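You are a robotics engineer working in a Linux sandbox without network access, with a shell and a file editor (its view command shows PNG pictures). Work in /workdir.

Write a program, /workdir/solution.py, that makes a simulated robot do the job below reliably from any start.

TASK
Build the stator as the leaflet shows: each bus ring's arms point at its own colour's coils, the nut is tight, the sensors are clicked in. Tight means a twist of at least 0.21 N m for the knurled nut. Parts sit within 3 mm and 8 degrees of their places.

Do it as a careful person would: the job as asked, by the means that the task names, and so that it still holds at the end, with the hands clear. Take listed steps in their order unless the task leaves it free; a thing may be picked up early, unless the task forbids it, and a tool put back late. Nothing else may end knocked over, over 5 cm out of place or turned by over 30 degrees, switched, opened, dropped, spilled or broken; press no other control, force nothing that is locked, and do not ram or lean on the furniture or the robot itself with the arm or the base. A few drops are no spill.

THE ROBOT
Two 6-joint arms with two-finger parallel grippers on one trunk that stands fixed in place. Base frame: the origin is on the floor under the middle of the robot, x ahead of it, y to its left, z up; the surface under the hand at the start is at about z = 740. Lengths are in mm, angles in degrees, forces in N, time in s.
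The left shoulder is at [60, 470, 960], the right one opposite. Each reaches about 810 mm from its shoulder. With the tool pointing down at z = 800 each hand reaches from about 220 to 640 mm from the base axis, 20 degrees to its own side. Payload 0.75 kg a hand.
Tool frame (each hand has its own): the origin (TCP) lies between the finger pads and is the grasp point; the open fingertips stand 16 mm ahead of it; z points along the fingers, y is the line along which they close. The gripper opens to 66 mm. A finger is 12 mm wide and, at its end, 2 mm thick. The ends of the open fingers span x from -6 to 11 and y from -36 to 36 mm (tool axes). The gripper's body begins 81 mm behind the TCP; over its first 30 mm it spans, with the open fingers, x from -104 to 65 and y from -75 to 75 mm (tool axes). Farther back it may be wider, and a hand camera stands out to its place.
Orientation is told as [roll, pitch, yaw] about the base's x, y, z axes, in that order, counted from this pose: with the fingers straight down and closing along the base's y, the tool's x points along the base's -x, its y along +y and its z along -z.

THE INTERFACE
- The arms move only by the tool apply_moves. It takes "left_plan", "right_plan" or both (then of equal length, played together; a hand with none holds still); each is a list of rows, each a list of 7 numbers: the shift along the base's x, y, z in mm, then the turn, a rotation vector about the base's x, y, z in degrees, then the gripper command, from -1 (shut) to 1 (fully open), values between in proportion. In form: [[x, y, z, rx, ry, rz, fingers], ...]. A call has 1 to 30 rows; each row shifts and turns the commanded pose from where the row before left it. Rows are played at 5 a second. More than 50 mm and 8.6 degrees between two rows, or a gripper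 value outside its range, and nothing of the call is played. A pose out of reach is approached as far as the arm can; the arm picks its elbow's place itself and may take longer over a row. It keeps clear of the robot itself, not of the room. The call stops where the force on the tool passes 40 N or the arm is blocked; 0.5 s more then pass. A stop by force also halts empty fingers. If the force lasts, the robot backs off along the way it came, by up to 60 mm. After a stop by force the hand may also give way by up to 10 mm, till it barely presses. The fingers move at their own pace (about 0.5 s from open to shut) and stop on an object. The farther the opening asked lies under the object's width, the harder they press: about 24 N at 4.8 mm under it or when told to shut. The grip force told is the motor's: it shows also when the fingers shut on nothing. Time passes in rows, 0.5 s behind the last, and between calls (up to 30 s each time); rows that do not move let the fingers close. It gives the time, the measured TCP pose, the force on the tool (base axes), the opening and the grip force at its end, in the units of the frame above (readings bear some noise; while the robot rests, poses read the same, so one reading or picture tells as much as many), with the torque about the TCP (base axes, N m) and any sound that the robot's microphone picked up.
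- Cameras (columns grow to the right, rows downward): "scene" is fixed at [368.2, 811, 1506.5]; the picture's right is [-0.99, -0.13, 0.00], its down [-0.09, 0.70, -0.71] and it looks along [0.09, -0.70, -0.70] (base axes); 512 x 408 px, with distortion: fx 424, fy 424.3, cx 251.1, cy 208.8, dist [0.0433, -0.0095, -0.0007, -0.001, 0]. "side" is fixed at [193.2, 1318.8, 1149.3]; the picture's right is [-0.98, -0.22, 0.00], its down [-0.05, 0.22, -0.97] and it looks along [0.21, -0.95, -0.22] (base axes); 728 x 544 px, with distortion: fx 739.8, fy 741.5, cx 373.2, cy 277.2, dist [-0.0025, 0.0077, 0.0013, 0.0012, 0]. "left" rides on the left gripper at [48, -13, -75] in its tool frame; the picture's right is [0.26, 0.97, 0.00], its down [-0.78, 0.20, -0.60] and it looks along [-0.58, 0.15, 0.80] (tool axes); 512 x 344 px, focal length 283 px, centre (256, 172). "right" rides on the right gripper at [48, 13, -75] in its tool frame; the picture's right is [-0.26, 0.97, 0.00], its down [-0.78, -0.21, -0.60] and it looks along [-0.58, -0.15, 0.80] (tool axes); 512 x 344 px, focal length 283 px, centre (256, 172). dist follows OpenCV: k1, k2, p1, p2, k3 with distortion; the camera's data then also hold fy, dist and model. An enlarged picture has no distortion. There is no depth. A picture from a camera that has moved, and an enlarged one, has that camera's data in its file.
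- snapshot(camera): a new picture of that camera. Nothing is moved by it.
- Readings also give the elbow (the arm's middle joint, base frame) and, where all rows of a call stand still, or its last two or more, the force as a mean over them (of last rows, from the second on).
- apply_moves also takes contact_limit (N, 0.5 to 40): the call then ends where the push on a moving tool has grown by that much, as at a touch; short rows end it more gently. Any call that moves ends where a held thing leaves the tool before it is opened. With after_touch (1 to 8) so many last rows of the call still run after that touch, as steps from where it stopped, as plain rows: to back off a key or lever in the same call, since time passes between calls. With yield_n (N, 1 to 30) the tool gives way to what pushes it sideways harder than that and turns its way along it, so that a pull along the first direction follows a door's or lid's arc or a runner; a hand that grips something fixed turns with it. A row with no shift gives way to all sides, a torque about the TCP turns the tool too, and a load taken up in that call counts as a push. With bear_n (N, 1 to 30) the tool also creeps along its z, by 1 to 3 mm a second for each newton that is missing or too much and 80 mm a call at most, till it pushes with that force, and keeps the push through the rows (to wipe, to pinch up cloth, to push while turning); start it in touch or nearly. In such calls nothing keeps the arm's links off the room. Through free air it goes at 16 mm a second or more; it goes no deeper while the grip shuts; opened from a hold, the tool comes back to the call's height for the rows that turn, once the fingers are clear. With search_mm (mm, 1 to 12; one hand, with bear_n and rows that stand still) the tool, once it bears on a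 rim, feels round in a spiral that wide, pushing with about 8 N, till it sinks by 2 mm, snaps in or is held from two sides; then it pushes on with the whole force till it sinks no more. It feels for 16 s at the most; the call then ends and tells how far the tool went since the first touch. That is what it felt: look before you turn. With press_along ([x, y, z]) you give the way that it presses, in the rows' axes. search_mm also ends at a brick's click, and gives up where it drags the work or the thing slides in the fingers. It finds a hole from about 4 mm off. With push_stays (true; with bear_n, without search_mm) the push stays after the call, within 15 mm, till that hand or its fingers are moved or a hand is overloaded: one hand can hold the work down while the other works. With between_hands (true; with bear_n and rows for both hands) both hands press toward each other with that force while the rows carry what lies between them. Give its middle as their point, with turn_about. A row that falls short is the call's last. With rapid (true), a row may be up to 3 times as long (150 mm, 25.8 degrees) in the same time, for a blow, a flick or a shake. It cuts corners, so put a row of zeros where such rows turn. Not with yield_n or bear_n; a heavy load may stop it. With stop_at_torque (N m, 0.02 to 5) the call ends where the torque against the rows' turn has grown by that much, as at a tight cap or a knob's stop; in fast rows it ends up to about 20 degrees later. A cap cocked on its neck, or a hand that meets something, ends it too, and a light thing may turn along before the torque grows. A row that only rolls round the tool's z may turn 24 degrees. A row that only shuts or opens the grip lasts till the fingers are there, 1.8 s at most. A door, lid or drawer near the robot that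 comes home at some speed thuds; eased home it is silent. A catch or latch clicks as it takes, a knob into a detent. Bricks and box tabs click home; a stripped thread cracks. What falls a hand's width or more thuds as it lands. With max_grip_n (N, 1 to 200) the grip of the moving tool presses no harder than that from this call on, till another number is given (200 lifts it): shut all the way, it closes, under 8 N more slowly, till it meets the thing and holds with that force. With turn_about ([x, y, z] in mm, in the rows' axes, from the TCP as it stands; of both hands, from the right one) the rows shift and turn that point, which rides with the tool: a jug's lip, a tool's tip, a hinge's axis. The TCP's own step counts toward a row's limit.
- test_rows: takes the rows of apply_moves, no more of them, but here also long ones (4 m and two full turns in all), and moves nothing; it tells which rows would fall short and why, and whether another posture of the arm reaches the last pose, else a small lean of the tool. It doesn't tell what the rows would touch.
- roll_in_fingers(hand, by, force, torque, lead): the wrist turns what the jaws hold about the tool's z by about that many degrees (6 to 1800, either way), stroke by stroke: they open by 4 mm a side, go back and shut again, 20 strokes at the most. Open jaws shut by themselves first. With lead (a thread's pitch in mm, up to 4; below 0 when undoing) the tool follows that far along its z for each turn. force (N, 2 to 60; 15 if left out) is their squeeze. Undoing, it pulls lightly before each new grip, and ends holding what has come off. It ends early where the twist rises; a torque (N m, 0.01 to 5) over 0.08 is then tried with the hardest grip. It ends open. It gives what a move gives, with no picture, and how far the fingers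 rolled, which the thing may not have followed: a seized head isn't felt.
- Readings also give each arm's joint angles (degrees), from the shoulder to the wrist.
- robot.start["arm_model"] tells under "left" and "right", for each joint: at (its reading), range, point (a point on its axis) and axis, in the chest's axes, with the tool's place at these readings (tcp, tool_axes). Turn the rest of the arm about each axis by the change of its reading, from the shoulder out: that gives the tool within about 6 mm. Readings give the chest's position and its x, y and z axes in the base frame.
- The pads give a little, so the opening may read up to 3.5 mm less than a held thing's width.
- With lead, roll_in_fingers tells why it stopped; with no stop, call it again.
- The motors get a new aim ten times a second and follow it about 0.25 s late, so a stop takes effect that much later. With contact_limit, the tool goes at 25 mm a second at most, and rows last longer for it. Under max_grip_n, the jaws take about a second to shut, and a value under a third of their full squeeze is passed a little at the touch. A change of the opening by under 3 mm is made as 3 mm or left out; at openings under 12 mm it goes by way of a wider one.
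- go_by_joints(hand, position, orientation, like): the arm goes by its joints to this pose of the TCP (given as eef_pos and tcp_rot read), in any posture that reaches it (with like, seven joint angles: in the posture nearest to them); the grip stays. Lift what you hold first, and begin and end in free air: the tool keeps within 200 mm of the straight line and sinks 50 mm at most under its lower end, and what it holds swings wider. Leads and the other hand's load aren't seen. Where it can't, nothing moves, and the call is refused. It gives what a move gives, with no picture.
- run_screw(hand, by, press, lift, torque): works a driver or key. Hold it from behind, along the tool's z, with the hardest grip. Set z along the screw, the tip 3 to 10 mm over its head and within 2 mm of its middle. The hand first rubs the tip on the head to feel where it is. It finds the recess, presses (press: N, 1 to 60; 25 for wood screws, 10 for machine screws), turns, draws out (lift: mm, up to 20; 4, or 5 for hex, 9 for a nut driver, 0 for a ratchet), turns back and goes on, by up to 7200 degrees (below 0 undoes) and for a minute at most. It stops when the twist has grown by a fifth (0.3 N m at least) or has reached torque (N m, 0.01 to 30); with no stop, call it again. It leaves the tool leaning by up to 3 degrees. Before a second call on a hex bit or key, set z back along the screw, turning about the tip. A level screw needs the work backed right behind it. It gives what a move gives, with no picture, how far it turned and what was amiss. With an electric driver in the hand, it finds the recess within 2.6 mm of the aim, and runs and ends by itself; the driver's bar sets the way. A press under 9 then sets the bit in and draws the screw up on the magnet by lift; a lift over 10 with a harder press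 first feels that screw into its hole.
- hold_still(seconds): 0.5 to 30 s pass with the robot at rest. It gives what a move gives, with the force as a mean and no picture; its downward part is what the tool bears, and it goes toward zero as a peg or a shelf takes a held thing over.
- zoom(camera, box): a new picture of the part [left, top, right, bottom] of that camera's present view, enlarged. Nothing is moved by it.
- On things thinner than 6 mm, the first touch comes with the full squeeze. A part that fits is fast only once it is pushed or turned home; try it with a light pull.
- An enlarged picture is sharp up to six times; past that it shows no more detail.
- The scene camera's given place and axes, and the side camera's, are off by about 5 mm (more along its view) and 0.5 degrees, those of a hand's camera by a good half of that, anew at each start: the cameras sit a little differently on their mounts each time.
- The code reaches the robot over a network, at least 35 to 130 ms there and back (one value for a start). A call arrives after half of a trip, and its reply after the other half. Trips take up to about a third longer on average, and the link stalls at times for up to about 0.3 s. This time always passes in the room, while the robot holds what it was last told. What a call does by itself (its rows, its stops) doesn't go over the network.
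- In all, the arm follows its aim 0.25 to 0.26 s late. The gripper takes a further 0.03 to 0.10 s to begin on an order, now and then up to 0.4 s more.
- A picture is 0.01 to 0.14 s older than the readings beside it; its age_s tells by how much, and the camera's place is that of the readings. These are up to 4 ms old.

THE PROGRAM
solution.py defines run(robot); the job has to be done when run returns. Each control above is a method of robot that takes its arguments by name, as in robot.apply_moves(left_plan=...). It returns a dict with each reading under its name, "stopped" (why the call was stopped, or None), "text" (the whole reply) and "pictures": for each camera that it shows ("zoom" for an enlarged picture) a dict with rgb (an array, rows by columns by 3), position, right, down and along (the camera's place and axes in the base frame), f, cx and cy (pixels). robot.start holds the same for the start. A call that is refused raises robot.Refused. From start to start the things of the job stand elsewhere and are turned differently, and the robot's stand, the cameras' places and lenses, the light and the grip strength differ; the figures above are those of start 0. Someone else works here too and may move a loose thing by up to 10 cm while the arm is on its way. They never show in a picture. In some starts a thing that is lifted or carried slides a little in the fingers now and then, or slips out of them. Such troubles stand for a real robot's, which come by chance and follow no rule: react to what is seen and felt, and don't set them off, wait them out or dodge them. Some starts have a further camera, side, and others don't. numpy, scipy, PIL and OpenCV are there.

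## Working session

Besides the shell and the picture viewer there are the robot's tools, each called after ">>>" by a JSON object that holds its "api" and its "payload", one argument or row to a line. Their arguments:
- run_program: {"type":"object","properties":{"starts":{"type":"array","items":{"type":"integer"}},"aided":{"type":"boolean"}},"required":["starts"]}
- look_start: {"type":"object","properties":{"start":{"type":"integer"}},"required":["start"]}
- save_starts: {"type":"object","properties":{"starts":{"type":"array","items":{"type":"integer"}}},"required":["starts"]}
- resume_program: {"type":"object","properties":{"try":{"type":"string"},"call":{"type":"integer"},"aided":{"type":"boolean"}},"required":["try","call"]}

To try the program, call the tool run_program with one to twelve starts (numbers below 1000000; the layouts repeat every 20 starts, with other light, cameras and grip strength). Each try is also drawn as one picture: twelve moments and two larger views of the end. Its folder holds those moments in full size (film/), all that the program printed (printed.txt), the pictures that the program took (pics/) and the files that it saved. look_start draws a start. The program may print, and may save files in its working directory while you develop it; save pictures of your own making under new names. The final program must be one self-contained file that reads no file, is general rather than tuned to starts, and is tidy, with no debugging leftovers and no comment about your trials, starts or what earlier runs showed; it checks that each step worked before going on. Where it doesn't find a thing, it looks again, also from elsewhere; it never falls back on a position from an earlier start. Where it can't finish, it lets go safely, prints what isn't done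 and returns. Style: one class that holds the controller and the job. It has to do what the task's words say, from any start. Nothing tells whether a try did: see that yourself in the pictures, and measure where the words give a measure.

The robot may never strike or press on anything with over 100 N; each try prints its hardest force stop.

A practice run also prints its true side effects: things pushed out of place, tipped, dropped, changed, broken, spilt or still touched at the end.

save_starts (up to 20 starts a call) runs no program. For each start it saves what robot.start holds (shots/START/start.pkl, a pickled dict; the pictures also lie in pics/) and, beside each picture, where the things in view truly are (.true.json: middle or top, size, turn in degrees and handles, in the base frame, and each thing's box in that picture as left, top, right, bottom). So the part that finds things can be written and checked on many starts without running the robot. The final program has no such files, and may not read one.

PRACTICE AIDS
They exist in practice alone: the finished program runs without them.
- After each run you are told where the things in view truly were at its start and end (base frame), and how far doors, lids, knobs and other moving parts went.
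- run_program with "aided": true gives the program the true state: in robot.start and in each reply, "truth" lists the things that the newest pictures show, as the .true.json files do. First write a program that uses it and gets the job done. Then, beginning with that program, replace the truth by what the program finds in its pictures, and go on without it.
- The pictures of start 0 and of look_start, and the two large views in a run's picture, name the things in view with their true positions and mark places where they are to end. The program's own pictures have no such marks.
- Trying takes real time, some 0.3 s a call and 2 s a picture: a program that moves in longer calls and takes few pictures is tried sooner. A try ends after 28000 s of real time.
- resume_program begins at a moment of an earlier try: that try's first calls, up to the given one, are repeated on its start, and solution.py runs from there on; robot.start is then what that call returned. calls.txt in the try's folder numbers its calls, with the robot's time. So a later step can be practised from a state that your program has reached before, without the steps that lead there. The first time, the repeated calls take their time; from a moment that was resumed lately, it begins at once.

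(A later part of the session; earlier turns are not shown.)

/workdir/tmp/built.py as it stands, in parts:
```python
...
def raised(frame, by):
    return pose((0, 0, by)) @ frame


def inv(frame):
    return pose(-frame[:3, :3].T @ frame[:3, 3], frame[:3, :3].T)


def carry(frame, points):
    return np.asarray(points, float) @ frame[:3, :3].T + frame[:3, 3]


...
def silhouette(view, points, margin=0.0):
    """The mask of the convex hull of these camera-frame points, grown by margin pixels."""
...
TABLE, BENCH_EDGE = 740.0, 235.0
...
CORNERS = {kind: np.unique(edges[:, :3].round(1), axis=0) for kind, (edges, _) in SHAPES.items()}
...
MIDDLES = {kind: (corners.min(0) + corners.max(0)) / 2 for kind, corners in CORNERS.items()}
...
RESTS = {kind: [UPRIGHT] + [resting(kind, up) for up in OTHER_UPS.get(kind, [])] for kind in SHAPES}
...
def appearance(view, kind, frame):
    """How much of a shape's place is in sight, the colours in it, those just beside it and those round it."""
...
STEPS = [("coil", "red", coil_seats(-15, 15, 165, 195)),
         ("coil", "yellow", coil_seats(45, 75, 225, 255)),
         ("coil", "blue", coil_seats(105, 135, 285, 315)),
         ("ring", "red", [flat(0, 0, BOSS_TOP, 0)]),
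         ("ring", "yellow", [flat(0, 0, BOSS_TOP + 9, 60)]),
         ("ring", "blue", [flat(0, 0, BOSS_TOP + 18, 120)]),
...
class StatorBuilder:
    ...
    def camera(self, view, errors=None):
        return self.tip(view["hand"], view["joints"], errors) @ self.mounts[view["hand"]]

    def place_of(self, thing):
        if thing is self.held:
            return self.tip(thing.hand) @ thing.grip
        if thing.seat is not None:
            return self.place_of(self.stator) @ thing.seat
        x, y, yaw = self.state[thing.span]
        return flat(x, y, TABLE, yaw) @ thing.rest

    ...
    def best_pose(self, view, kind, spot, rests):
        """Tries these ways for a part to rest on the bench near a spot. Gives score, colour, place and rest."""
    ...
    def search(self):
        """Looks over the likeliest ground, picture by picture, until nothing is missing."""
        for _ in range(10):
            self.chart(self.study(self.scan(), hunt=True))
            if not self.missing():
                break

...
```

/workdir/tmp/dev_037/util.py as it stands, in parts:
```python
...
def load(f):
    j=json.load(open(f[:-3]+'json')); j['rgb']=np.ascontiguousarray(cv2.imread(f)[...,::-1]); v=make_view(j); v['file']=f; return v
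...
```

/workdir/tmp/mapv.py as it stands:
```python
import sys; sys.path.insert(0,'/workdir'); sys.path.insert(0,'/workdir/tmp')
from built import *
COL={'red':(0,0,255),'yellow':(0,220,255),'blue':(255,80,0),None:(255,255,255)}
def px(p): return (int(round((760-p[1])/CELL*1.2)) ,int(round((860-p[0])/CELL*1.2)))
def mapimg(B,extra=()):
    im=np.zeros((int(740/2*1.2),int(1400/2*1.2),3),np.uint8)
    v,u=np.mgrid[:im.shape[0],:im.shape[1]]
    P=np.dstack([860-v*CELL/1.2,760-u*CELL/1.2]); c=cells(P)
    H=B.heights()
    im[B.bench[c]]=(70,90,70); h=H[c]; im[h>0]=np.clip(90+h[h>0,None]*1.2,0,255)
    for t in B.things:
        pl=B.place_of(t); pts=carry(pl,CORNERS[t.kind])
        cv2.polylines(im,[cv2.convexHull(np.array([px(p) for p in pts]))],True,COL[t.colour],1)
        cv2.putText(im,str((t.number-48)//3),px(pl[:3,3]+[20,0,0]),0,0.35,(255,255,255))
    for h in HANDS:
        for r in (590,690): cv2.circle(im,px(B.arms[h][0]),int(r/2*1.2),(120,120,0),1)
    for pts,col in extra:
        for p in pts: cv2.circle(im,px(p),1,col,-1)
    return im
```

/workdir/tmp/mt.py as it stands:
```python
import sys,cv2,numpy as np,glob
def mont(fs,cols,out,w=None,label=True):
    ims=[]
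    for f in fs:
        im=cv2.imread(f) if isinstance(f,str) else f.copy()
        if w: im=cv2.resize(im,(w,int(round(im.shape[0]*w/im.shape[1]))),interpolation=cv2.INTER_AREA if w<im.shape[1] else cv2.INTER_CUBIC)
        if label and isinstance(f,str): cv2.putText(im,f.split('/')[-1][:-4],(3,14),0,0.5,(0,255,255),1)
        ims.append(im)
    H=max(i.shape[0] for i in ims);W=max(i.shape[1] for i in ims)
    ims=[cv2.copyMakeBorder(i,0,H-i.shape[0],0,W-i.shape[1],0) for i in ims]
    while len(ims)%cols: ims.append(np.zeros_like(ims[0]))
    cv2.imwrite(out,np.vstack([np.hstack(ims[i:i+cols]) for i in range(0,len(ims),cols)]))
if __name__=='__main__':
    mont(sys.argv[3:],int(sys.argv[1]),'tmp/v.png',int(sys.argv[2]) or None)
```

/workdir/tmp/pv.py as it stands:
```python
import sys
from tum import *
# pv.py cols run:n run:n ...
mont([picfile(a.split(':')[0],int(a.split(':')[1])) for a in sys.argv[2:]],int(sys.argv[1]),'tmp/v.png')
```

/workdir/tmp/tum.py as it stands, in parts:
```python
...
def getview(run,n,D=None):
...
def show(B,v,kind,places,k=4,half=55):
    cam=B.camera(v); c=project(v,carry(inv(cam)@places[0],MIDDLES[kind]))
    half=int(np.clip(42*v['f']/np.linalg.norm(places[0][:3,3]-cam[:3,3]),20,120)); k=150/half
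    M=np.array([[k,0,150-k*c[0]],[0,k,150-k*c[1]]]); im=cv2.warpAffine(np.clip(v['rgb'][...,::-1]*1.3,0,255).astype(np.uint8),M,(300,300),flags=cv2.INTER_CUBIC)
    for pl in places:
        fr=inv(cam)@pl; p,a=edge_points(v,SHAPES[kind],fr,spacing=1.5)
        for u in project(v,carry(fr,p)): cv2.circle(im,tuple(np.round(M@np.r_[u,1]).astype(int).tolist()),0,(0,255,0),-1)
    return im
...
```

View /workdir/tmp/v.png

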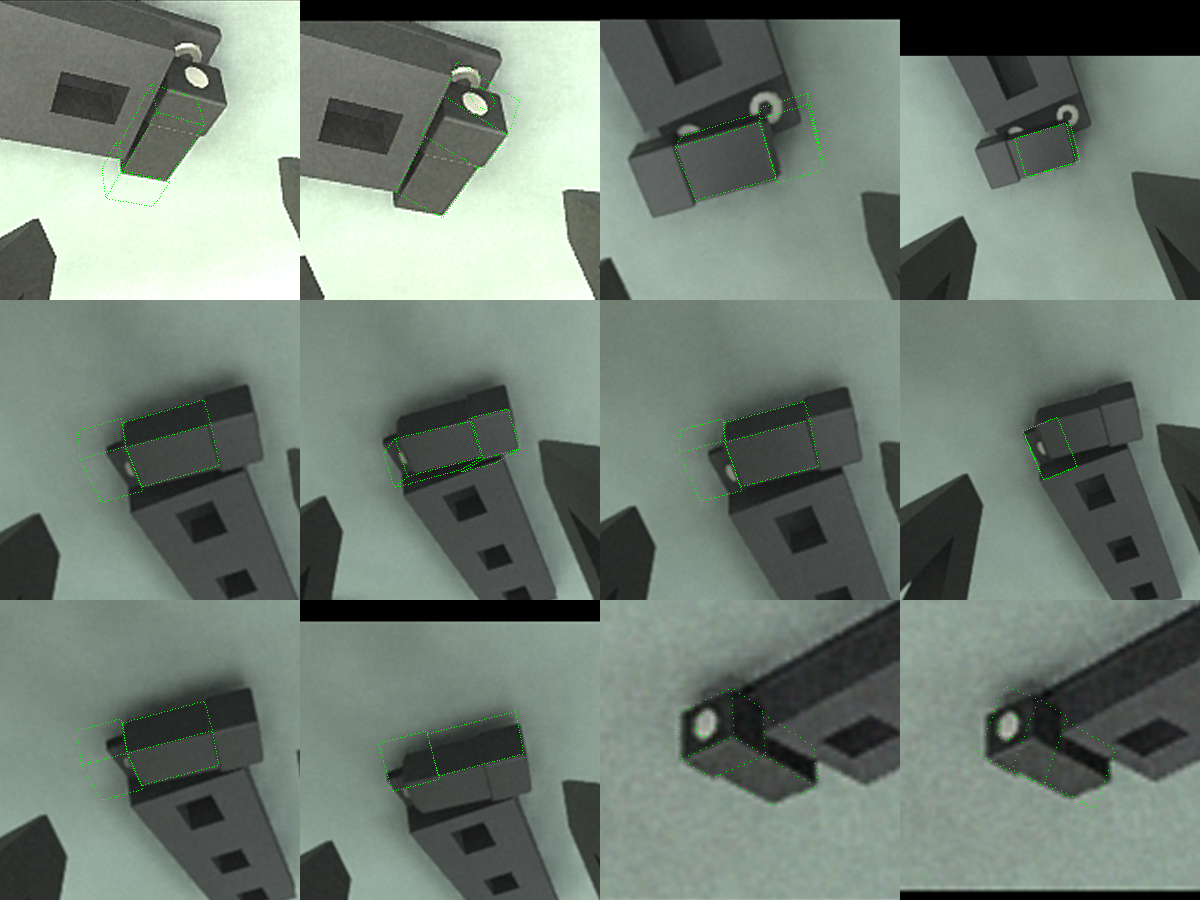

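```bash
cd /workdir; cat > tmp/fl.py <<'E'
from tum import *
ims=[]
for run,n,spot in [('037_start113',134,(562,-51)),('037_start113',141,(568,-51)),('037_start117',87,(557,-170)),('037_start117',93,(557,-170)),('037_start117',127,(557,-170)),('037_start117',169,(557,-170)),('037_start117',90,(557,-170)),('037_start117',124,(557,-170))]:
    B,v=getview(run,n); spot=np.r_[spot,748.]
    H=[t for t in B.things if t.kind=='holder']
    for h in (0,2.5,4.5,6):
        r=B.best_pose(v,'sensor',spot,[raised(x,h) for x in RESTS['sensor'][1:]])
        print(run,n,h,'%.2f'%r[0],carry(r[2],MIDDLES['sensor']).round(1),'up',r[2][2,:3].round(2).tolist(), H and carry(inv(B.place_of(H[0]))@r[2],MIDDLES['sensor']).round(1), H and (inv(B.place_of(H[0]))@r[2])[:3,2].round(2))
        if h==4.5: ims.append(show(B,v,'sensor',[r[2]]))
mont(ims,4,'tmp/v.png')
E
python3 tmp/fl.py; cat dev/see.py
```

```text
037_start113 134 0 0.62 [564.5 -50.3 745.6] up [-1.0, 0.0, 0.03] [60.7 -9.6  5.6] [0. 1. 0.]
037_start113 134 2.5 0.62 [562.4 -51.6 748.1] up [-1.0, 0.0, 0.03] [59.4 -7.5  8.1] [0. 1. 0.]
037_start113 134 4.5 0.62 [560.8 -52.5 750.1] up [-1.0, 0.0, 0.03] [58.5 -5.9 10.1] [0. 1. 0.]
037_start113 134 6 0.61 [559.6 -53.2 751.6] up [-1.0, 0.0, 0.03] [57.8 -4.7 11.6] [0. 1. 0.]
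037_start113 141 0 0.82 [564.1 -51.6 745.6] up [-1.0, 0.0, 0.03] [59.3 -9.3  5.6] [0. 1. 0.]
037_start113 141 2.5 0.82 [562.7 -52.  748.1] up [-1.0, 0.0, 0.03] [58.9 -7.9  8.1] [0. 1. 0.]
037_start113 141 4.5 0.80 [561.6 -52.5 750.1] up [-1.0, 0.0, 0.03] [58.4 -6.8 10.1] [0. 1. 0.]
037_start113 141 6 0.80 [560.8 -52.7 751.6] up [-1.0, 0.0, 0.03] [58.2 -5.9 11.6] [0. 1. 0.]
037_start117 87 0 0.60 [ 554.6 -165.7  745.6] up [-1.0, 0.0, 0.03] [-62.9   8.1   5.6] [0.1 1.  0. ]
037_start117 87 2.5 0.59 [ 555.1 -165.1  748.1] up [-1.0, 0.0, 0.03] [-62.3   7.6   8.1] [0.1 1.  0. ]
037_start117 87 4.5 0.59 [ 555.6 -164.6  750.1] up [-1.0, 0.0, 0.03] [-61.9   7.1  10.1] [0.1 1.  0. ]
037_start117 87 6 0.59 [ 555.9 -164.2  751.6] up [-1.0, 0.0, 0.03] [-61.5   6.8  11.6] [0.1 1.  0. ]
037_start117 93 0 0.45 [ 555.5 -162.5  745.6] up [-1.0, 0.0, 0.03] [-59.5   6.8   5.6] [0.1 1.  0. ]
037_start117 93 2.5 0.45 [ 555.1 -164.4  748.1] up [-1.0, 0.0, 0.03] [-61.4   7.2   8.1] [0.1 1.  0. ]
037_start117 93 4.5 0.45 [ 554.8 -165.9  750.1] up [-1.0, 0.0, 0.03] [-62.9   7.5  10.1] [0.1 1.  0. ]
037_start117 93 6 0.44 [ 554.6 -167.   751.6] up [-1.0, 0.0, 0.03] [-64.    7.8  11.6] [0.1 1.  0. ]
037_start117 127 0 0.46 [ 555.1 -164.   745.6] up [-1.0, 0.0, 0.03] [-60.6   7.2   5.6] [0.1 1.  0. ]
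037_start117 127 2.5 0.46 [ 554.8 -165.4  748.1] up [-1.0, 0.0, 0.03] [-62.    7.5   8.1] [0.1 1.  0. ]
037_start117 127 4.5 0.46 [ 554.6 -166.4  750.1] up [-1.0, 0.0, 0.03] [-63.    7.8  10.1] [0.1 1.  0. ]
037_start117 127 6 0.46 [ 554.4 -167.2  751.6] up [-1.0, 0.0, 0.03] [-63.8   7.9  11.6] [0.1 1.  0. ]
037_start117 169 0 0.40 [ 555.4 -163.3  745.6] up [-1.0, 0.0, 0.03] [-60.5   7.    5.6] [0.1 1.  0. ]
037_start117 169 2.5 0.41 [ 554.9 -166.   748.1] up [-1.0, 0.0, 0.03] [-63.2   7.6   8.1] [0.1 1.  0. ]
037_start117 169 4.5 0.40 [ 554.5 -168.   750.1] up [-1.0, 0.0, 0.03] [-65.3   8.   10.1] [0.1 1.  0. ]
037_start117 169 6 0.40 [ 554.2 -169.5  751.6] up [-1.0, 0.0, 0.03] [-66.7   8.3  11.6] [0.1 1.  0. ]
037_start117 90 0 0.83 [ 558.8 -170.1  745.6] up [-1.0, 0.0, 0.03] [-67.5   4.    5.6] [0.1 1.  0. ]
037_start117 90 2.5 0.80 [ 555.5 -166.8  748.1] up [-1.0, 0.0, 0.03] [-64.2   7.3   8.1] [0.1 1.  0. ]
037_start117 90 4.5 0.76 [ 552.8 -164.2  750.1] up [-1.0, 0.0, 0.03] [-61.6   9.9  10.1] [0.1 1.  0. ]
037_start117 90 6 0.75 [ 550.9 -162.3  751.6] up [-1.0, 0.0, 0.03] [-59.7  11.8  11.6] [0.1 1.  0. ]
037_start117 124 0 0.83 [ 559.8 -171.   745.6] up [-1.0, 0.0, 0.03] [-67.9   2.7   5.6] [0.1 1.  0. ]
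037_start117 124 2.5 0.80 [ 556.4 -167.7  748.1] up [-1.0, 0.0, 0.03] [-64.6   6.    8.1] [0.1 1.  0. ]
037_start117 124 4.5 0.77 [ 553.7 -165.1  750.1] up [-1.0, 0.0, 0.03] [-62.    8.7  10.1] [0.1 1.  0. ]
037_start117 124 6 0.75 [ 551.8 -163.2  751.6] up [-1.0, 0.0, 0.03] [-60.   10.6  11.6] [0.1 1.  0. ]
from arm import *  # dev

# ---- The bench from above, and how parts look on it

GOOD_MATCH = {"stator": 0.4, "coil": 0.45, "ring": 0.45, "washer": 0.45, "nut": 0.45, "sensor": 0.38, "holder": 0.35}
FILL = {"coil": 0.3, "ring": 0.65, "washer": 0.7, "nut": 0.6, "sensor": 0.9, "holder": 0.85}
WEAK_MATCH, SURE_MATCH, ODD_PENALTY = 0.55, 0.68, 0.07
CELL, MAP_CORNER, MAP_SIZE = 2.0, np.array([100.0, -760.0]), (420, 800)
MAP_POINTS = np.stack(np.meshgrid(*[np.arange(n) for n in MAP_SIZE], indexing="ij"), -1) * CELL + MAP_CORNER
ERROR_SPREAD = np.r_[[1.3] * 6, 2.5, 2.5, 3, 0.4, 0.4, 0.01, 0.3, 0.3, 1, 0.4, 0.4, 0.4]
SLACK_SPREAD = np.array([0.05, 0.05, 0.08, 0.15, 0.15, 0.15])
SHAPE_SPREAD = np.array([0.15, 0.15, 0.25, 0.1, 0.1, 0.1])


def cells(points):
    """The map cells under these points, as an index."""
    index = np.round((np.asarray(points)[..., :2] - MAP_CORNER) / CELL).astype(int)
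    return index[..., 0].clip(0, MAP_SIZE[0] - 1), index[..., 1].clip(0, MAP_SIZE[1] - 1)


def from_above(view, camera, image, height):
    """A picture laid onto the map at a height, and where the view really shows the map."""
    seen = carry(inv(camera), np.dstack([MAP_POINTS, np.full(MAP_SIZE, height)]))
    pixels = project(view, seen).clip(-9, 2000)
    steep = np.linalg.norm(seen, axis=2) < 2.2 * (camera[2, 3] - height)
    return lookup(image, pixels), is_free(view, pixels) & (seen[..., 2] > 15) & steep


def disc_centres(view, camera, radius, height, count=2):
    """The likeliest middles of a level circle."""
    image, shown = from_above(view, camera, view["image"], height)
    layers = edge_layers(image, cv2.erode(shown.astype(np.uint8), np.ones((3, 3))))
    half = int(radius / CELL) + 2
    v, u = np.mgrid[-half:half + 1, -half:half + 1]
    ring, angle = np.abs(np.hypot(u, v) - radius / CELL) < 1, np.arctan2(v, u)
    score = sum(cv2.filter2D(layer, -1, (ring * wave(2 * angle)).astype(np.float32) / ring.sum())
                for layer, wave in zip(layers, (np.cos, np.sin)))
    peaks = np.argwhere((score >= cv2.dilate(score, np.ones((15, 15)))) & (score > 0.1))
    return [MAP_POINTS[tuple(peak)] for peak in sorted(peaks, key=lambda peak: -score[tuple(peak)])[:count]]


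def rested(camera, frame, rest):
    """The pose on the bench that looks to the camera like this one in its own frame."""
    ground, eye = camera @ frame @ inv(rest), camera[:3, 3]
    sight = ground[:3, 3] - eye
    x, y, _ = eye + sight * (TABLE - eye[2]) / sight[2]
    return flat(x, y, TABLE, yaw_of(ground)) @ rest


def paint_shares(view, mask):
    counts = np.bincount(view["paint"][mask & (view["free"] > 0)], minlength=len(PAINTS))
    return dict(zip(PAINTS, counts / max(counts.sum(), 1)))


def appearance(view, kind, frame):
    """How much of a shape's place is in sight, the colours in it, those just beside it and those round it."""
    points = carry(frame, CORES[kind])
    if points[:, 2].min() < 15:
        return 0.0, None, None, None
    scale = view["f"] / frame[2, 3]
    inside, beside, around = (silhouette(view, points, margin) for margin in (0, 1.5 + scale, 2 + 9 * scale))
    area = cv2.contourArea(cv2.convexHull(project(view, points).astype(np.float32)))
    shown = (inside & (view["free"] > 0)).sum() / max(area, 1)
    near = silhouette(view, points, 3 + 2.5 * scale) & ~beside
    return shown, paint_shares(view, inside), paint_shares(view, near), paint_shares(view, around & ~beside)


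def marks(view, kind, frame):
    """What a ring's copper arms or a sensor's white dot, where they should show, add to a match or take from it."""
    points = carry(frame, RING_ARMS if kind == "ring" else SENSOR_DOT)
    pixels = project(view, points)
    free = is_free(view, pixels)
    if kind == "ring":
        copper = lookup(np.float32(view["paint"] == PAINTS.index("copper")), pixels)[free].sum()
        return 0.6 * min((copper + 2) / (free.sum() + 4) - 0.6, 0)
    if kind == "sensor" and frame[:3, 2] @ unit(points[0]) < -0.35 and free[:4].all() and free[4:].sum() > 2:
        light = lookup(view["image"], pixels).mean(1) + 1
        return float(np.interp(light[:4].mean() / np.median(light[4:][free[4:]]), (1.1, 1.9), (-0.2, 0.2)))
    return 0.0


def marked(view, kind, fit):
    return dict(fit, match=fit["match"] + marks(view, kind, fit["pose"]))


def likeness(view, kind, fit, on_mat):
    """How much a fitted shape looks like the part itself, and the colour that it has."""
    shown, inside, beside, around = appearance(view, kind, fit["pose"])
    if shown < 0.55 or fit["count"] < 16:
        return 0.0, None
    colour = max(LOOKS[kind][0], key=inside.get)
    filled = min((inside[colour] + 0.2 * (kind == "coil") * inside["copper"]) / FILL[kind], 1)
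    flaws = 0.5 * (1 - filled) + 0.5 * beside[colour] + on_mat * max(0.5 - around["mat"], 0)
    return marked(view, kind, fit)["match"] - flaws, colour


def patches(view, camera, colour, known, whole=False):
    """The middles and areas of a colour's patches on the bench; if asked, only of those that nothing cuts off."""
    mask = np.uint8((view["paint"] == PAINTS.index(colour)) & (view["free"] > 0) & ~known)
    mask = cv2.morphologyEx(mask, cv2.MORPH_OPEN, np.ones((2, 2)))
    _, labels, stats, centres = cv2.connectedComponentsWithStats(mask)
    if whole:
        stats[labels[cv2.erode(view["free"], np.ones((5, 5)), borderValue=0) == 0]] = 0
    for count, pixel in sorted(zip(stats[1:, cv2.CC_STAT_AREA], centres[1:].tolist()), reverse=True):
        spot = on_level(view, camera, np.array(pixel), TABLE + 10)
        sight, depth = np.linalg.norm(spot - camera[:3, 3]), carry(inv(camera), spot)[2]
        if spot[0] > BENCH_EDGE and sight < min(600, 2.6 * (camera[2, 3] - TABLE)):
            yield spot, count * depth ** 3 / sight / view["f"] ** 2
```

View /workdir/tmp/v.png

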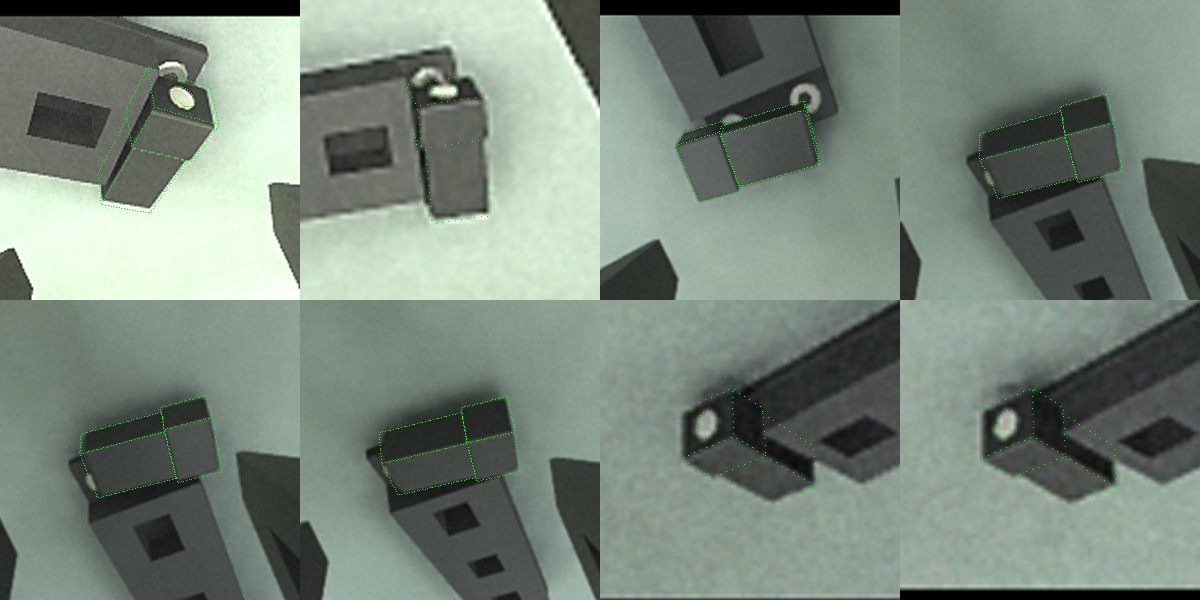

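```bash
cd /workdir; sed -n '14,34p;60,126p' runs/037_start113/out.txt | grep -v "press\|aligned" | cut -c1-175; python3 - <<'E'
import json
d=json.load(open('shots/13/pics/000_scene.true.json'))
print([(t['name'],t['centre'][:2]) for t in d['things'] if 'blue' in t['name']])
E
```

```text
  26.9     discover 1 [614. -99.] sensor dark 0.90
  26.9   view 1 left tip [302.2  43.8 936.7] seen 9 missing [('stator', None), ('coil', 'red'), ('coil', 'yellow'), ('coil', 'blue'), ('ring', 'red'), ('ring', 'yellow'), ('ri
  26.9     stator 2 0.53 [-8. -7. -6. -6. -5. -4.  8. -1.  0. -4. -6. -8.]
  26.9     discover 2 [567. 505.] coil red 0.33 ring red 0.86
  26.9     discover 2 [466. 380.] coil red 0.88 ring red -0.08
  26.9     discover 2 [393. 390.] coil yellow 0.73 ring yellow -0.16 nut yellow -0.14
  26.9     discover 2 [479. 479.] coil yellow 0.73 ring yellow 0.06 nut yellow -0.12
  26.9   view 2 left tip [422.8 261.1 941.8] seen 7 missing [('coil', 'red'), ('coil', 'blue'), ('ring', 'yellow'), ('ring', 'blue'), ('washer', None), ('sensor', None)]
  26.9     pocket 3 -36 0.74 {'mat': 1.0}
  26.9     pocket 3 0 0.68 {'mat': 1.0}
  26.9     pocket 3 36 0.68 {'mat': 1.0}
  26.9     discover 3 [ 475. -204.] washer pale 0.86
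  26.9     discover 3 [ 543. -178.] sensor dark 0.32
  26.9   view 3 left tip [303.8  46.  938.8] seen 9 missing [('coil', 'red'), ('coil', 'blue'), ('ring', 'yellow'), ('ring', 'blue'), ('sensor', None)]
  26.9     discover 4 [362. 468.] coil red 0.79 ring red -0.10
  26.9     discover 4 [582. 384.] coil blue 0.06 ring blue 0.86
  26.9     discover 4 [432. 611.] coil blue 0.82
  26.9   view 4 left tip [531.5 344.8 938.4] seen 8 missing [('coil', 'blue'), ('ring', 'yellow'), ('sensor', None)]
  26.9     pocket 5 -36 0.87 {'mat': 0.25, 'dark': 0.75}
  26.9     pocket 5 0 0.89 {'mat': 0.14, 'dark': 0.86}
  26.9   view 5 right tip [ 422.8 -270.1  948.2] seen 3 missing [('coil', 'blue'), ('ring', 'yellow'), ('sensor', None)]
  90.0     pocket 13 36 0.70 {'mat': 1.0}
  90.0   view 13 right tip [306.1 -46.4 937.7] seen 10 missing []
  90.0 call 34
  90.0 HOP red coil#11 [465. 379. 740.] left cost 0.00 grasp 5 42 56 tilt 0 -> ('seat', array([ 61., -16.,  14.]))
 104.2     sight 14 stator#9 0.71 522 [-0.4 -1.  -0.1 -0.1 -0.  -0. ] 1
 104.2     sight 14 red coil#11 0.74 222 [ 0.3 -0.4 -0.3  0.  -0.1 -0.1] 1
 104.2   view 14 left tip [464.7 379.6 792.3] seen 3 missing []
 110.2     shut left red coil#11 42 41.2 [-1.  -1.   0.1  0.1 -0.1  0.3]
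 119.5     grip 15 red coil#11 0.59 252 [-0.2 -1.6  0.2 -0.5  1.  -0.1]
 119.5     sight 15 stator#9 0.76 662 [-0.   0.3  0.2 -0.   0.1 -0.1] 1
 119.5     discover 15 [373. 460.] coil red 0.63
 119.5   view 15 left tip [417.6 258.4 801.6] seen 6 missing []
 128.2     sight 16 stator#9 0.68 921 [ 0.1 -0.1  0.3 -0.1 -0.   0. ] 2
 128.2     discover 16 [480. 474.] coil yellow 0.66
 128.2     discover 16 [373. 462.] coil red 0.62
 128.2   view 16 left tip [419.1 254.8 799. ] seen 4 missing [('coil', 'red')]
 128.2     seated 16 red coil#11 0.69 228 [-0.1 -0.1  0.2  0.3 -0.   0.6] 0.59
 128.2 call 56
 128.2 HOP red coil#15 [373. 462. 740.] left cost 0.00 grasp 5 42 56 tilt 0 -> ('seat', array([61., 16., 14.]))
 131.6     sight 17 red coil#15 0.76 218 [-0.2  0.3  0.4 -0.3 -0.3 -0.1] 1
 131.6   view 17 left tip [374.2 463.1 793.5] seen 1 missing []
 135.4     shut left red coil#15 42 41.2 [-0.8  0.3 -0.4  0.1 -0.3 -0.2]
 140.7     grip 18 red coil#15 0.58 255 [-0.1  0.   0.2 -0.3  0.4 -0.5]
 140.7     sight 18 stator#9 0.77 694 [-0.2  0.2  0.3 -0.  -0.1 -0. ] 1
 140.7   view 18 left tip [420.3 224.4 804.6] seen 3 missing []
 148.3     sight 19 stator#9 0.72 1075 [-0.4  0.   0.3 -0.1 -0.1  0. ] 2
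 148.3   view 19 left tip [418.9 222.1 798.8] seen 2 missing [('coil', 'red')]
 148.3     seated 19 red coil#15 0.74 229 [ 0.2 -0.   0.1  0.3  0.   0.4] 0.60
 148.3 call 72
 148.3 HOP red coil#1 [498.   6. 740.] left cost 1.64 grasp 3 42 56 tilt 20 -> (array([300., 160., 740.]), 'up 1.0')
 154.2     discover 20 [482. -65.] coil red 0.62
 154.2     sight 20 red coil#1 0.69 215 [ 0.6 -0.1 -0.1 -0.1 -0.  -0.5] 1
 154.2   view 20 left tip [481.1  10.6 791.6] seen 2 missing []
 159.1     shut left red coil#1 42 41.2 [1.7 0.8 0.1 0.1 0.2 0.1]
 165.4     grip 21 red coil#1 0.71 235 [ 0.6 -1.  -0.6 -0.9 -1.1  1.3]
 165.4   view 21 left tip [301.8 161.1 772.3] seen 1 missing []
 170.1   STOP left tip [306.8 153.7 770.8] F [-2.4, 1.3, 0.0] T [-0.19, -0.27, 0.02] q [-44.   45.   86.  -17.6  62.1 143.3] open 41.2 in stator [174.7  82.8  30.8]
 171.6   TROUBLE stopped in row 7 (left hand): the force on the tool passed its limit at 40 N (the readings are from after the stop); the commanded pose is now the measured on
 172.8 call 87
 176.4     grip 22 red coil#1 0.74 232 [ 0.1 -1.   1.3 -2.6  0.5 -0.2]
 176.4   view 22 left tip [337.2 -78.1 771.6] seen 1 missing []
 178.6     down red coil#1 1 [-0.3 -0.7  1.1  0.  -0.  -0.3]
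 181.5 call 94
 181.5 HOP red coil#0 [482. -65. 740.] right cost 1.89 grasp 13 42 56 tilt 30 -> (array([300., 160., 740.]), 'up 1.0')
 191.7     sight 23 red coil#0 0.80 218 [-0.5  1.3 -0.3 -0.1 -0.2 -0.5] 2
 191.7     discover 23 [562. -45.] sensor dark 0.54
 191.7   view 23 right tip [479.4 -83.5 786.9] seen 8 missing [('coil', 'blue')]
 196.1     shut right red coil#0 42 41.2 [-1.6  0.4  0.6 -0.6  0.  -0.1]
 201.2     grip 24 red coil#0 0.84 233 [ 0.1  1.4 -0.6 -0.4 -1.5 -1.6]
 201.2     discover 24 [308. 153.] coil blue 0.36
 201.2   view 24 right tip [296.2 164.7 776.1] seen 5 missing [('coil', 'blue')]
 206.0     down red coil#0 1 [-0.1  7.8 23.7  2.  -0.9  0.5]
 206.0   TROUBLE the part does not get down to the bench
 207.3 call 108
 210.4     grip 25 red coil#0 0.71 225 [ 1.   3.4 -1.7 -0.3  0.6  1.5]
 210.4   view 25 right tip [481.1  59.7 775.4] seen 3 missing [('coil', 'blue')]
 212.9     down red coil#0 1 [-2.1  0.5 -1.1 -0.1  0.3  0.1]
 213.9     down red coil#0 5 [-1.3  1.2  2.5  0.   0.1  0.2]
 216.8 call 116
[('blue coil', [448.0, 593.0]), ('blue coil', [313.0, 3.0]), ('blue coil', [325.0, 572.0]), ('blue coil', [460.0, 99.0]), ('blue bus ring', [585.0, 384.0])]
```

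```bash
cd /workdir; python3 tmp/pv.py 2 037_start113:20 037_start113:21 037_start113:23 037_start113:24
```

```text
(no output)
```

View /workdir/tmp/v.png

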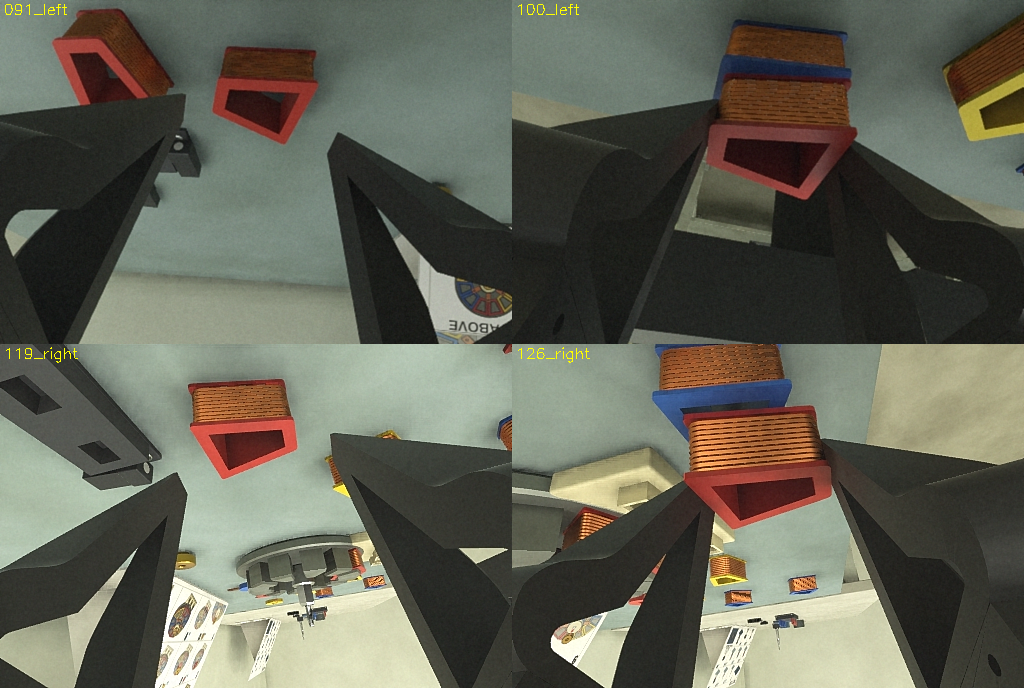

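```bash
cd /workdir; cat > tmp/pd.py <<'E'
from tum import *
import os
rows=[]
for run in sorted(os.path.basename(r) for r in glob.glob('runs/037_*')+glob.glob('runs/035_*')):
    D=pickle.load(open(f'runs/{run}/log.pkl','rb'))
    for e in D['log']:
        if e['what']!='view': continue
        H=[t for t in e['things'] if t[5]]; S=[t for t in e['things'] if t[0]=='stator']
        if not H or not S: continue
        k,c,p=H[0][:3]; low=carry(p,CORNERS[k])[:,2].min()-TABLE
        loc=(inv(S[0][2])@p)[:2,3]
        if not 12<low<38 or (k=='sensor' and abs(loc[0]-112)<8 and abs(loc[1])<48) or np.hypot(*loc)<90: continue
        B,v=getview(run,e['n'],D)
        cam=e['camera']
        v['free'][silhouette(v,carry(inv(cam)@p,CORNERS[k]),4)]=0
        shown,inside,beside,around=appearance(v,k,inv(cam)@raised(p,-low))
        rows.append((inside['mat'] if inside else -1,shown,run,e['n'],k,inside and max(inside,key=inside.get)))
rows.sort()
print(len(rows))
for r in rows[:25]: print('%.2f %.2f'%r[:2],*r[2:])
print(np.percentile([r[1] for r in rows],[0,5,25,50,75]).round(2).tolist())
E
time python3 tmp/pd.py
```

```text
321
0.00 0.00 035_start101 65 ring other
0.00 0.00 035_start104 34 coil other
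0.00 0.00 035_start105 67 ring other
0.00 0.00 035_start106 110 sensor other
0.00 0.00 035_start108 80 ring other
0.00 0.00 035_start109 11 ring other
0.00 0.00 035_start109 63 ring other
0.00 0.00 035_start111 103 sensor other
0.00 0.00 035_start114 28 coil other
0.00 0.00 035_start114 104 sensor other
0.00 0.00 035_start120 12 ring other
0.00 0.00 035_start120 72 ring other
0.00 0.00 037_start110 87 sensor other
0.00 0.00 037_start115 21 coil other
0.00 0.00 037_start115 46 coil other
0.00 0.00 037_start116 59 ring other
0.00 0.00 037_start117 20 coil other
0.00 0.00 037_start117 25 coil other
0.00 0.00 037_start126 101 sensor other
0.00 0.30 035_start120 99 sensor other
0.00 0.35 035_start108 109 sensor other
0.01 0.34 037_start113 21 coil copper
0.05 0.48 037_start113 24 coil copper
0.11 0.53 035_start111 81 washer dark
0.23 0.75 037_start119 79 washer dark
[0.0, 0.0, 0.1, 0.15, 0.41]
real	0m24.915s
user	0m20.929s
sys	0m3.479s
```

```bash
cd /workdir; sed -i 's/^for r in rows\[:25\].*/for r in [r for r in rows if r[1]>0.05][:20]: print("%.2f %.2f"%r[:2],*r[2:])/' tmp/pd.py; python3 tmp/pd.py; python3 tmp/pv.py 2 035_start120:99 035_start108:109 035_start111:81 037_start119:79; grep -n "def paint" -A28 dev/vis.py
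```

```text
321
0.00 0.30 035_start120 99 sensor other
0.00 0.35 035_start108 109 sensor other
0.01 0.34 037_start113 21 coil copper
0.05 0.48 037_start113 24 coil copper
0.11 0.53 035_start111 81 washer dark
0.23 0.75 037_start119 79 washer dark
0.45 0.74 037_start112 78 washer dark
0.47 0.60 037_start115 68 washer dark
0.48 0.52 037_start127 80 washer dark
0.54 0.41 037_start127 109 sensor mat
0.58 0.44 037_start110 69 washer mat
0.72 0.10 035_start109 77 washer mat
0.72 0.53 035_start105 77 washer mat
0.73 0.07 035_start114 60 coil mat
0.76 0.49 035_start114 86 washer mat
0.77 0.34 035_start109 51 coil mat
0.77 0.56 035_start107 77 washer mat
0.80 0.10 035_start103 53 coil mat
0.81 0.56 035_start120 82 washer mat
0.83 0.22 037_start117 49 coil mat
[0.0, 0.0, 0.1, 0.15, 0.41]
299:def paint(view, mat):
300-    """Sorts the pixels by colour, taking the bench mat's colour as neutral."""
301-    ratio = np.log((cv2.GaussianBlur(view["image"], (0, 0), 0.8) + 4) / (mat + 4))
302-    red, blue, light = ratio[..., 0] - ratio[..., 1], ratio[..., 2] - ratio[..., 1], ratio.max(2)
303-    tests = {"blue": (blue > 0.25) & (red < 0.05), "red": (red > 0.4) & (blue > -0.4 * red),
304-             "yellow": (blue < -0.3) & (red < -0.55 * blue), "copper": red > 0.28,
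305-             "dark": light < np.where(red + blue > 0.08, -0.22, -0.42),
306-             "mat": (np.abs(red) < 0.06) & (np.abs(blue) < 0.07) & (light < 0.32), "pale": light > 0.2}
307-    return np.select(list(tests.values()), [PAINTS.index(name) for name in tests], PAINTS.index("other"))
308-
309-
310-def on_level(view, camera, pixels, height):
311-    """Where the rays through these pixels come down to a height."""
312-    rays = np.concatenate([(pixels - view["centre"]) / view["f"], np.ones_like(pixels[..., :1])], -1) @ camera[:3, :3].T
313-    return camera[:3, 3] + rays * (height - camera[2, 3]) / np.minimum(rays[..., 2:], -1e-3)
```

View /workdir/tmp/v.png

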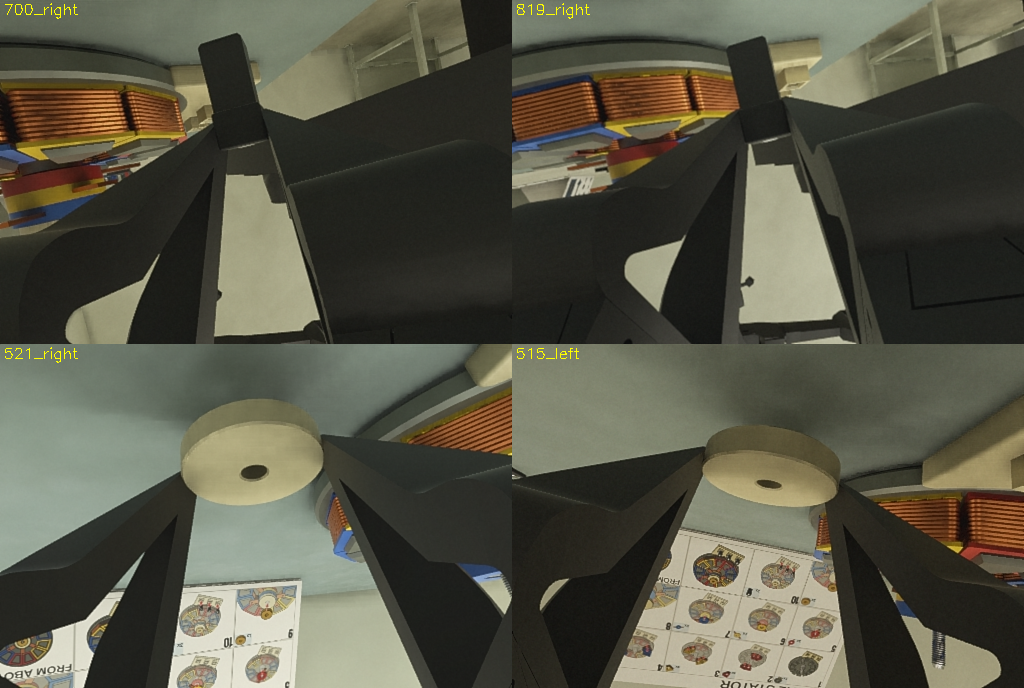

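```bash
cd /workdir; sed -i "s/rows.append((inside\['mat'\] if inside else -1/rows.append((-sum(inside[c] for c in ('red','yellow','blue','copper')) if inside else 0/" tmp/pd.py; python3 tmp/pd.py | head -8; sed -n 380,392p runs/037_start113/out.txt | cut -c1-150; cat runs/03[0-7]_*/out.txt | grep " seated " | awk '{k=$4; if($4=="red"||$4=="blue"||$4=="yellow") k=$5; sub(/#.*/,"",k); print k, $NF, $0}' | sort -k1,1 -k2,2n | awk '{c[$1]++; if(c[$1]<=7) print}' | cut -c1-120
```

```text
321
-0.93 0.34 037_start113 21 coil copper
-0.79 0.48 037_start113 24 coil copper
-0.06 0.34 035_start109 51 coil mat
-0.03 0.43 035_start103 23 coil mat
-0.01 0.34 037_start115 16 coil mat
-0.00 0.40 037_start118 19 coil mat
-0.00 0.44 037_start113 25 coil mat
 634.4   view 75 left tip [479.5 239.7 851.3] seen 5 missing [('sensor', None)]
 637.3     aligned washer#14 [-0.1 -0.7 -0.1  0.  -0.  -0. ]
 638.3     press 94.8 5 0 -4.0 [-0.8 -0.2 -4.   0.2  0.3 -0.1] [0.6, -2.0, 3.0]
 639.4     press 79.8 4 0 -3.2 [-0.7  0.1 -3.2  0.3  0.3 -0.3] [2.6, -0.6, 3.0]
 640.4     press 70.0 5 0 0.2 [-0.5  0.1  0.2  0.3  0.2 -0.2] [-2.8, 1.0, 8.8]
 643.8     sight 76 stator#9 0.64 1943 [ 0.1  0.2  0.   0.   0.1 -0. ] 2
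 643.8     pocket 76 0 0.99 {}
 643.8     pocket 76 36 0.93 {'mat': 0.18, 'dark': 0.82}
 643.8   view 76 left tip [479.9 239.3 843.5] seen 3 missing [('washer', None), ('sensor', None)]
 643.8     seated 76 washer#14 0.76 151 [ 0.5 -0.6  0.6  0.1  0.   0.2] 0.24
 643.8     discover 76 [480. 240.] washer pale -0.47 washer pale -0.02 tumbled [474. 248. 829.] up [0.2 0.  1. ]
 643.8   TROUBLE the washer is not seen on its seat
 649.9     discover 77 [687. 347.] washer pale -0.11 washer pale 0.39 tumbled [657. 348. 758.] up [ 0.8 -0.   0.7]
coil 0.45  283.9     seated 34 yellow coil#7 0.74 233 [-0.3 -0.1  0.3  0.5 -0.4  0.1] 0.45
coil 0.46  669.8     seated 64 blue coil#13 0.78 174 [-0.2 -0.2  0.7  0.9 -0.3  0.1] 0.46
coil 0.47  398.1     seated 49 blue coil#5 0.80 182 [ 0.4 -0.2  0.5  0.4  0.1 -0.1] 0.47
coil 0.47  404.3     seated 45 blue coil#7 0.56 220 [-0.5 -0.4  0.9 -0.3 -0.1 -0.3] 0.47
coil 0.47  415.1     seated 53 blue coil#5 0.80 189 [-0.1 -0.1  0.5  0.2 -0.1 -0.1] 0.47
coil 0.47  432.6     seated 51 blue coil#6 0.68 224 [-0.4 -0.1  0.2  0.4 -0.3  0.4] 0.47
coil 0.47  455.2     seated 54 blue coil#4 0.78 173 [-0.4  0.3  0.6 -0.2  0.  -0.1] 0.47
nut 0.83  849.5     seated 84 nut#5 0.58 94 [ 0.1  0.1  2.1 -0.2  0.1 -0. ] 0.83
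nut 0.83  875.3     seated 92 nut#2 0.69 93 [-0.1 -0.1  1.5 -0.1  0.2 -0. ] 0.83
nut 0.83  931.7     seated 86 nut#13 0.62 94 [-0.2 -0.1  1.1  0.4 -0.5 -0. ] 0.83
nut 0.83  952.1     seated 98 nut#4 0.53 94 [-0.  -0.2  1.4  0.1  0.2 -0. ] 0.83
nut 0.83  982.0     seated 95 nut#25 0.59 94 [ 0.1 -0.3  2.4 -0.1  0.2 -0.1] 0.83
nut 0.83 1006.9     seated 96 nut#3 0.67 94 [-0.   0.2  1.9  0.  -0.  -0. ] 0.83
nut 0.84  818.4     seated 86 nut#4 0.64 93 [-0.   0.1  1.5  0.2  0.2  0. ] 0.84
pics 3 END seated 0 pics 16 cpu 3
pics 28 END seated 20 pics 121 cpu 28
pics 44 END seated 20 pics 127 cpu 44
pics 64 END seated 12 pics 68 cpu 64
pics 115 END seated 20 pics 109 cpu 115
pics 115 END seated 20 pics 112 cpu 115
pics 117 END seated 20 pics 110 cpu 117
ring 0.77  469.9     seated 57 red ring#9 0.70 227 [-0.1 -0.2  0.7  0.2 -0.  -0. ] 0.77
ring 0.77  491.1     seated 60 red ring#10 0.72 227 [-0.3 -0.2  0.2  0.3 -0.   0. ] 0.77
ring 0.77  493.8     seated 60 red ring#9 0.62 216 [ 0.1 -0.3  0.6  0.3 -0.2 -0.1] 0.77
ring 0.77  500.1     seated 58 red ring#11 0.71 240 [-0.2 -0.3  0.9  0.3  0.2 -0.1] 0.77
ring 0.77  504.5     seated 57 red ring#9 0.73 236 [-0.3 -0.5  0.5  0.3  0.1 -0.2] 0.77
ring 0.77  506.1     seated 60 red ring#15 0.71 224 [-0.  -0.2  0.1  0.4 -0.  -0.2] 0.77
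ring 0.77  514.0     seated 64 red ring#15 0.69 217 [-0.1 -0.3  0.3  0.5 -0.1 -0.1] 0.77
sensor 0.70 1000.2     seated 91 sensor#6 0.83 61 [-0.1  0.1  0.6 -0.1 -0.  -0.2] 0.70
sensor 0.70 1107.4     seated 107 sensor#27 0.83 66 [ 0.1  0.2  1.2 -0.2 -0.   0.3] 0.70
sensor 0.70 1172.7     seated 112 sensor#22 0.83 75 [-0.1 -0.3  0.3 -0.5 -0.2 -0.8] 0.70
sensor 0.71  950.7     seated 95 sensor#26 0.89 62 [-0.1  0.   0.7 -0.2 -0.1 -0.9] 0.71
sensor 0.71  966.1     seated 97 sensor#19 0.84 74 [-0.2 -0.2  0.3 -0.3 -0.4 -0.4] 0.71
sensor 0.71  974.0     seated 95 sensor#15 0.84 74 [-0.2 -0.2 -0.1 -0.4 -0.3 -0.5] 0.71
sensor 0.71 1004.5     seated 91 sensor#6 0.86 63 [ 0.   0.1  0.5 -0.1 -0.3  0.2] 0.71
washer 0.24  643.8     seated 76 washer#14 0.76 151 [ 0.5 -0.6  0.6  0.1  0.   0.2] 0.24
washer 0.25  621.1     seated 73 washer#19 0.80 152 [-0.3  0.1  0.5 -0.3 -0.4 -0.1] 0.25
washer 0.40  598.6     seated 73 washer#14 0.82 152 [ 0.7 -0.6  0.7  0.3  0.2 -0. ] 0.40
washer 0.42  643.8     seated 72 washer#13 0.79 151 [ 0.5  0.1  1.   0.1  0.4 -0.1] 0.42
washer 0.42  700.5     seated 82 washer#15 0.78 148 [ 0.6 -0.4  0.4  0.4  0.2  0.1] 0.42
washer 0.42  816.0     seated 91 washer#5 0.80 150 [ 0.4 -0.9  0.3  0.3  0.3  0. ] 0.42
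washer 0.48  661.5     seated 77 washer#18 0.71 148 [ 0.5 -0.3  0.7 -0.6  0.  -0.1] 0.48
```

```bash
cd /workdir; cat > tmp/w.py <<'E'
from tum import *
import re,os
for run in sorted(os.path.basename(r) for r in glob.glob('runs/037_*')):
    t=open(f'runs/{run}/out.txt').read()
    D=pickle.load(open(f'runs/{run}/log.pkl','rb'))
    out=[]
    for pat in (r'seated (\d+) blue ring',r'seated (\d+) washer'):
        n=int(re.search(pat,t).group(1)); B,v=getview(run,n,D)
        fr=inv(B.camera(v))@B.place_of(B.stator)@STEPS[6][2][0]
        ins=appearance(v,'washer',fr)[1]
        out.append({k:round(float(x),2) for k,x in ins.items() if x>0.03})
    print(run,*out)
E
python3 tmp/w.py
```

```text
037_start110 {'other': 0.11, 'blue': 0.79, 'dark': 0.06} {'other': 0.23, 'pale': 0.74}
037_start112 {'other': 0.11, 'blue': 0.78, 'dark': 0.06} {'other': 0.3, 'pale': 0.69}
037_start113 {'other': 0.05, 'blue': 0.79, 'dark': 0.11} {'other': 0.72, 'pale': 0.25}
037_start115 {'other': 0.12, 'blue': 0.77, 'dark': 0.05} {'other': 0.37, 'pale': 0.62}
037_start116 {'other': 0.04, 'mat': 0.07, 'blue': 0.8, 'dark': 0.06} {'other': 0.53, 'pale': 0.42}
037_start117 {'other': 0.11, 'blue': 0.79, 'dark': 0.06} {'other': 0.22, 'pale': 0.76}
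037_start118 {'other': 0.14, 'blue': 0.78} {'other': 0.71, 'pale': 0.25, 'dark': 0.03}
037_start119 {'other': 0.1, 'blue': 0.79, 'dark': 0.06} {'other': 0.23, 'pale': 0.74}
037_start123 {'other': 0.09, 'blue': 0.8, 'dark': 0.07} {'other': 0.17, 'pale': 0.8}
037_start126 {'other': 0.09, 'mat': 0.03, 'blue': 0.79, 'dark': 0.05} {'other': 0.38, 'pale': 0.58}
037_start127 {'other': 0.12, 'blue': 0.79, 'dark': 0.05} {'other': 0.21, 'pale': 0.77}
037_start128 {'other': 0.1, 'blue': 0.79, 'dark': 0.08} {'other': 0.43, 'pale': 0.53}
```

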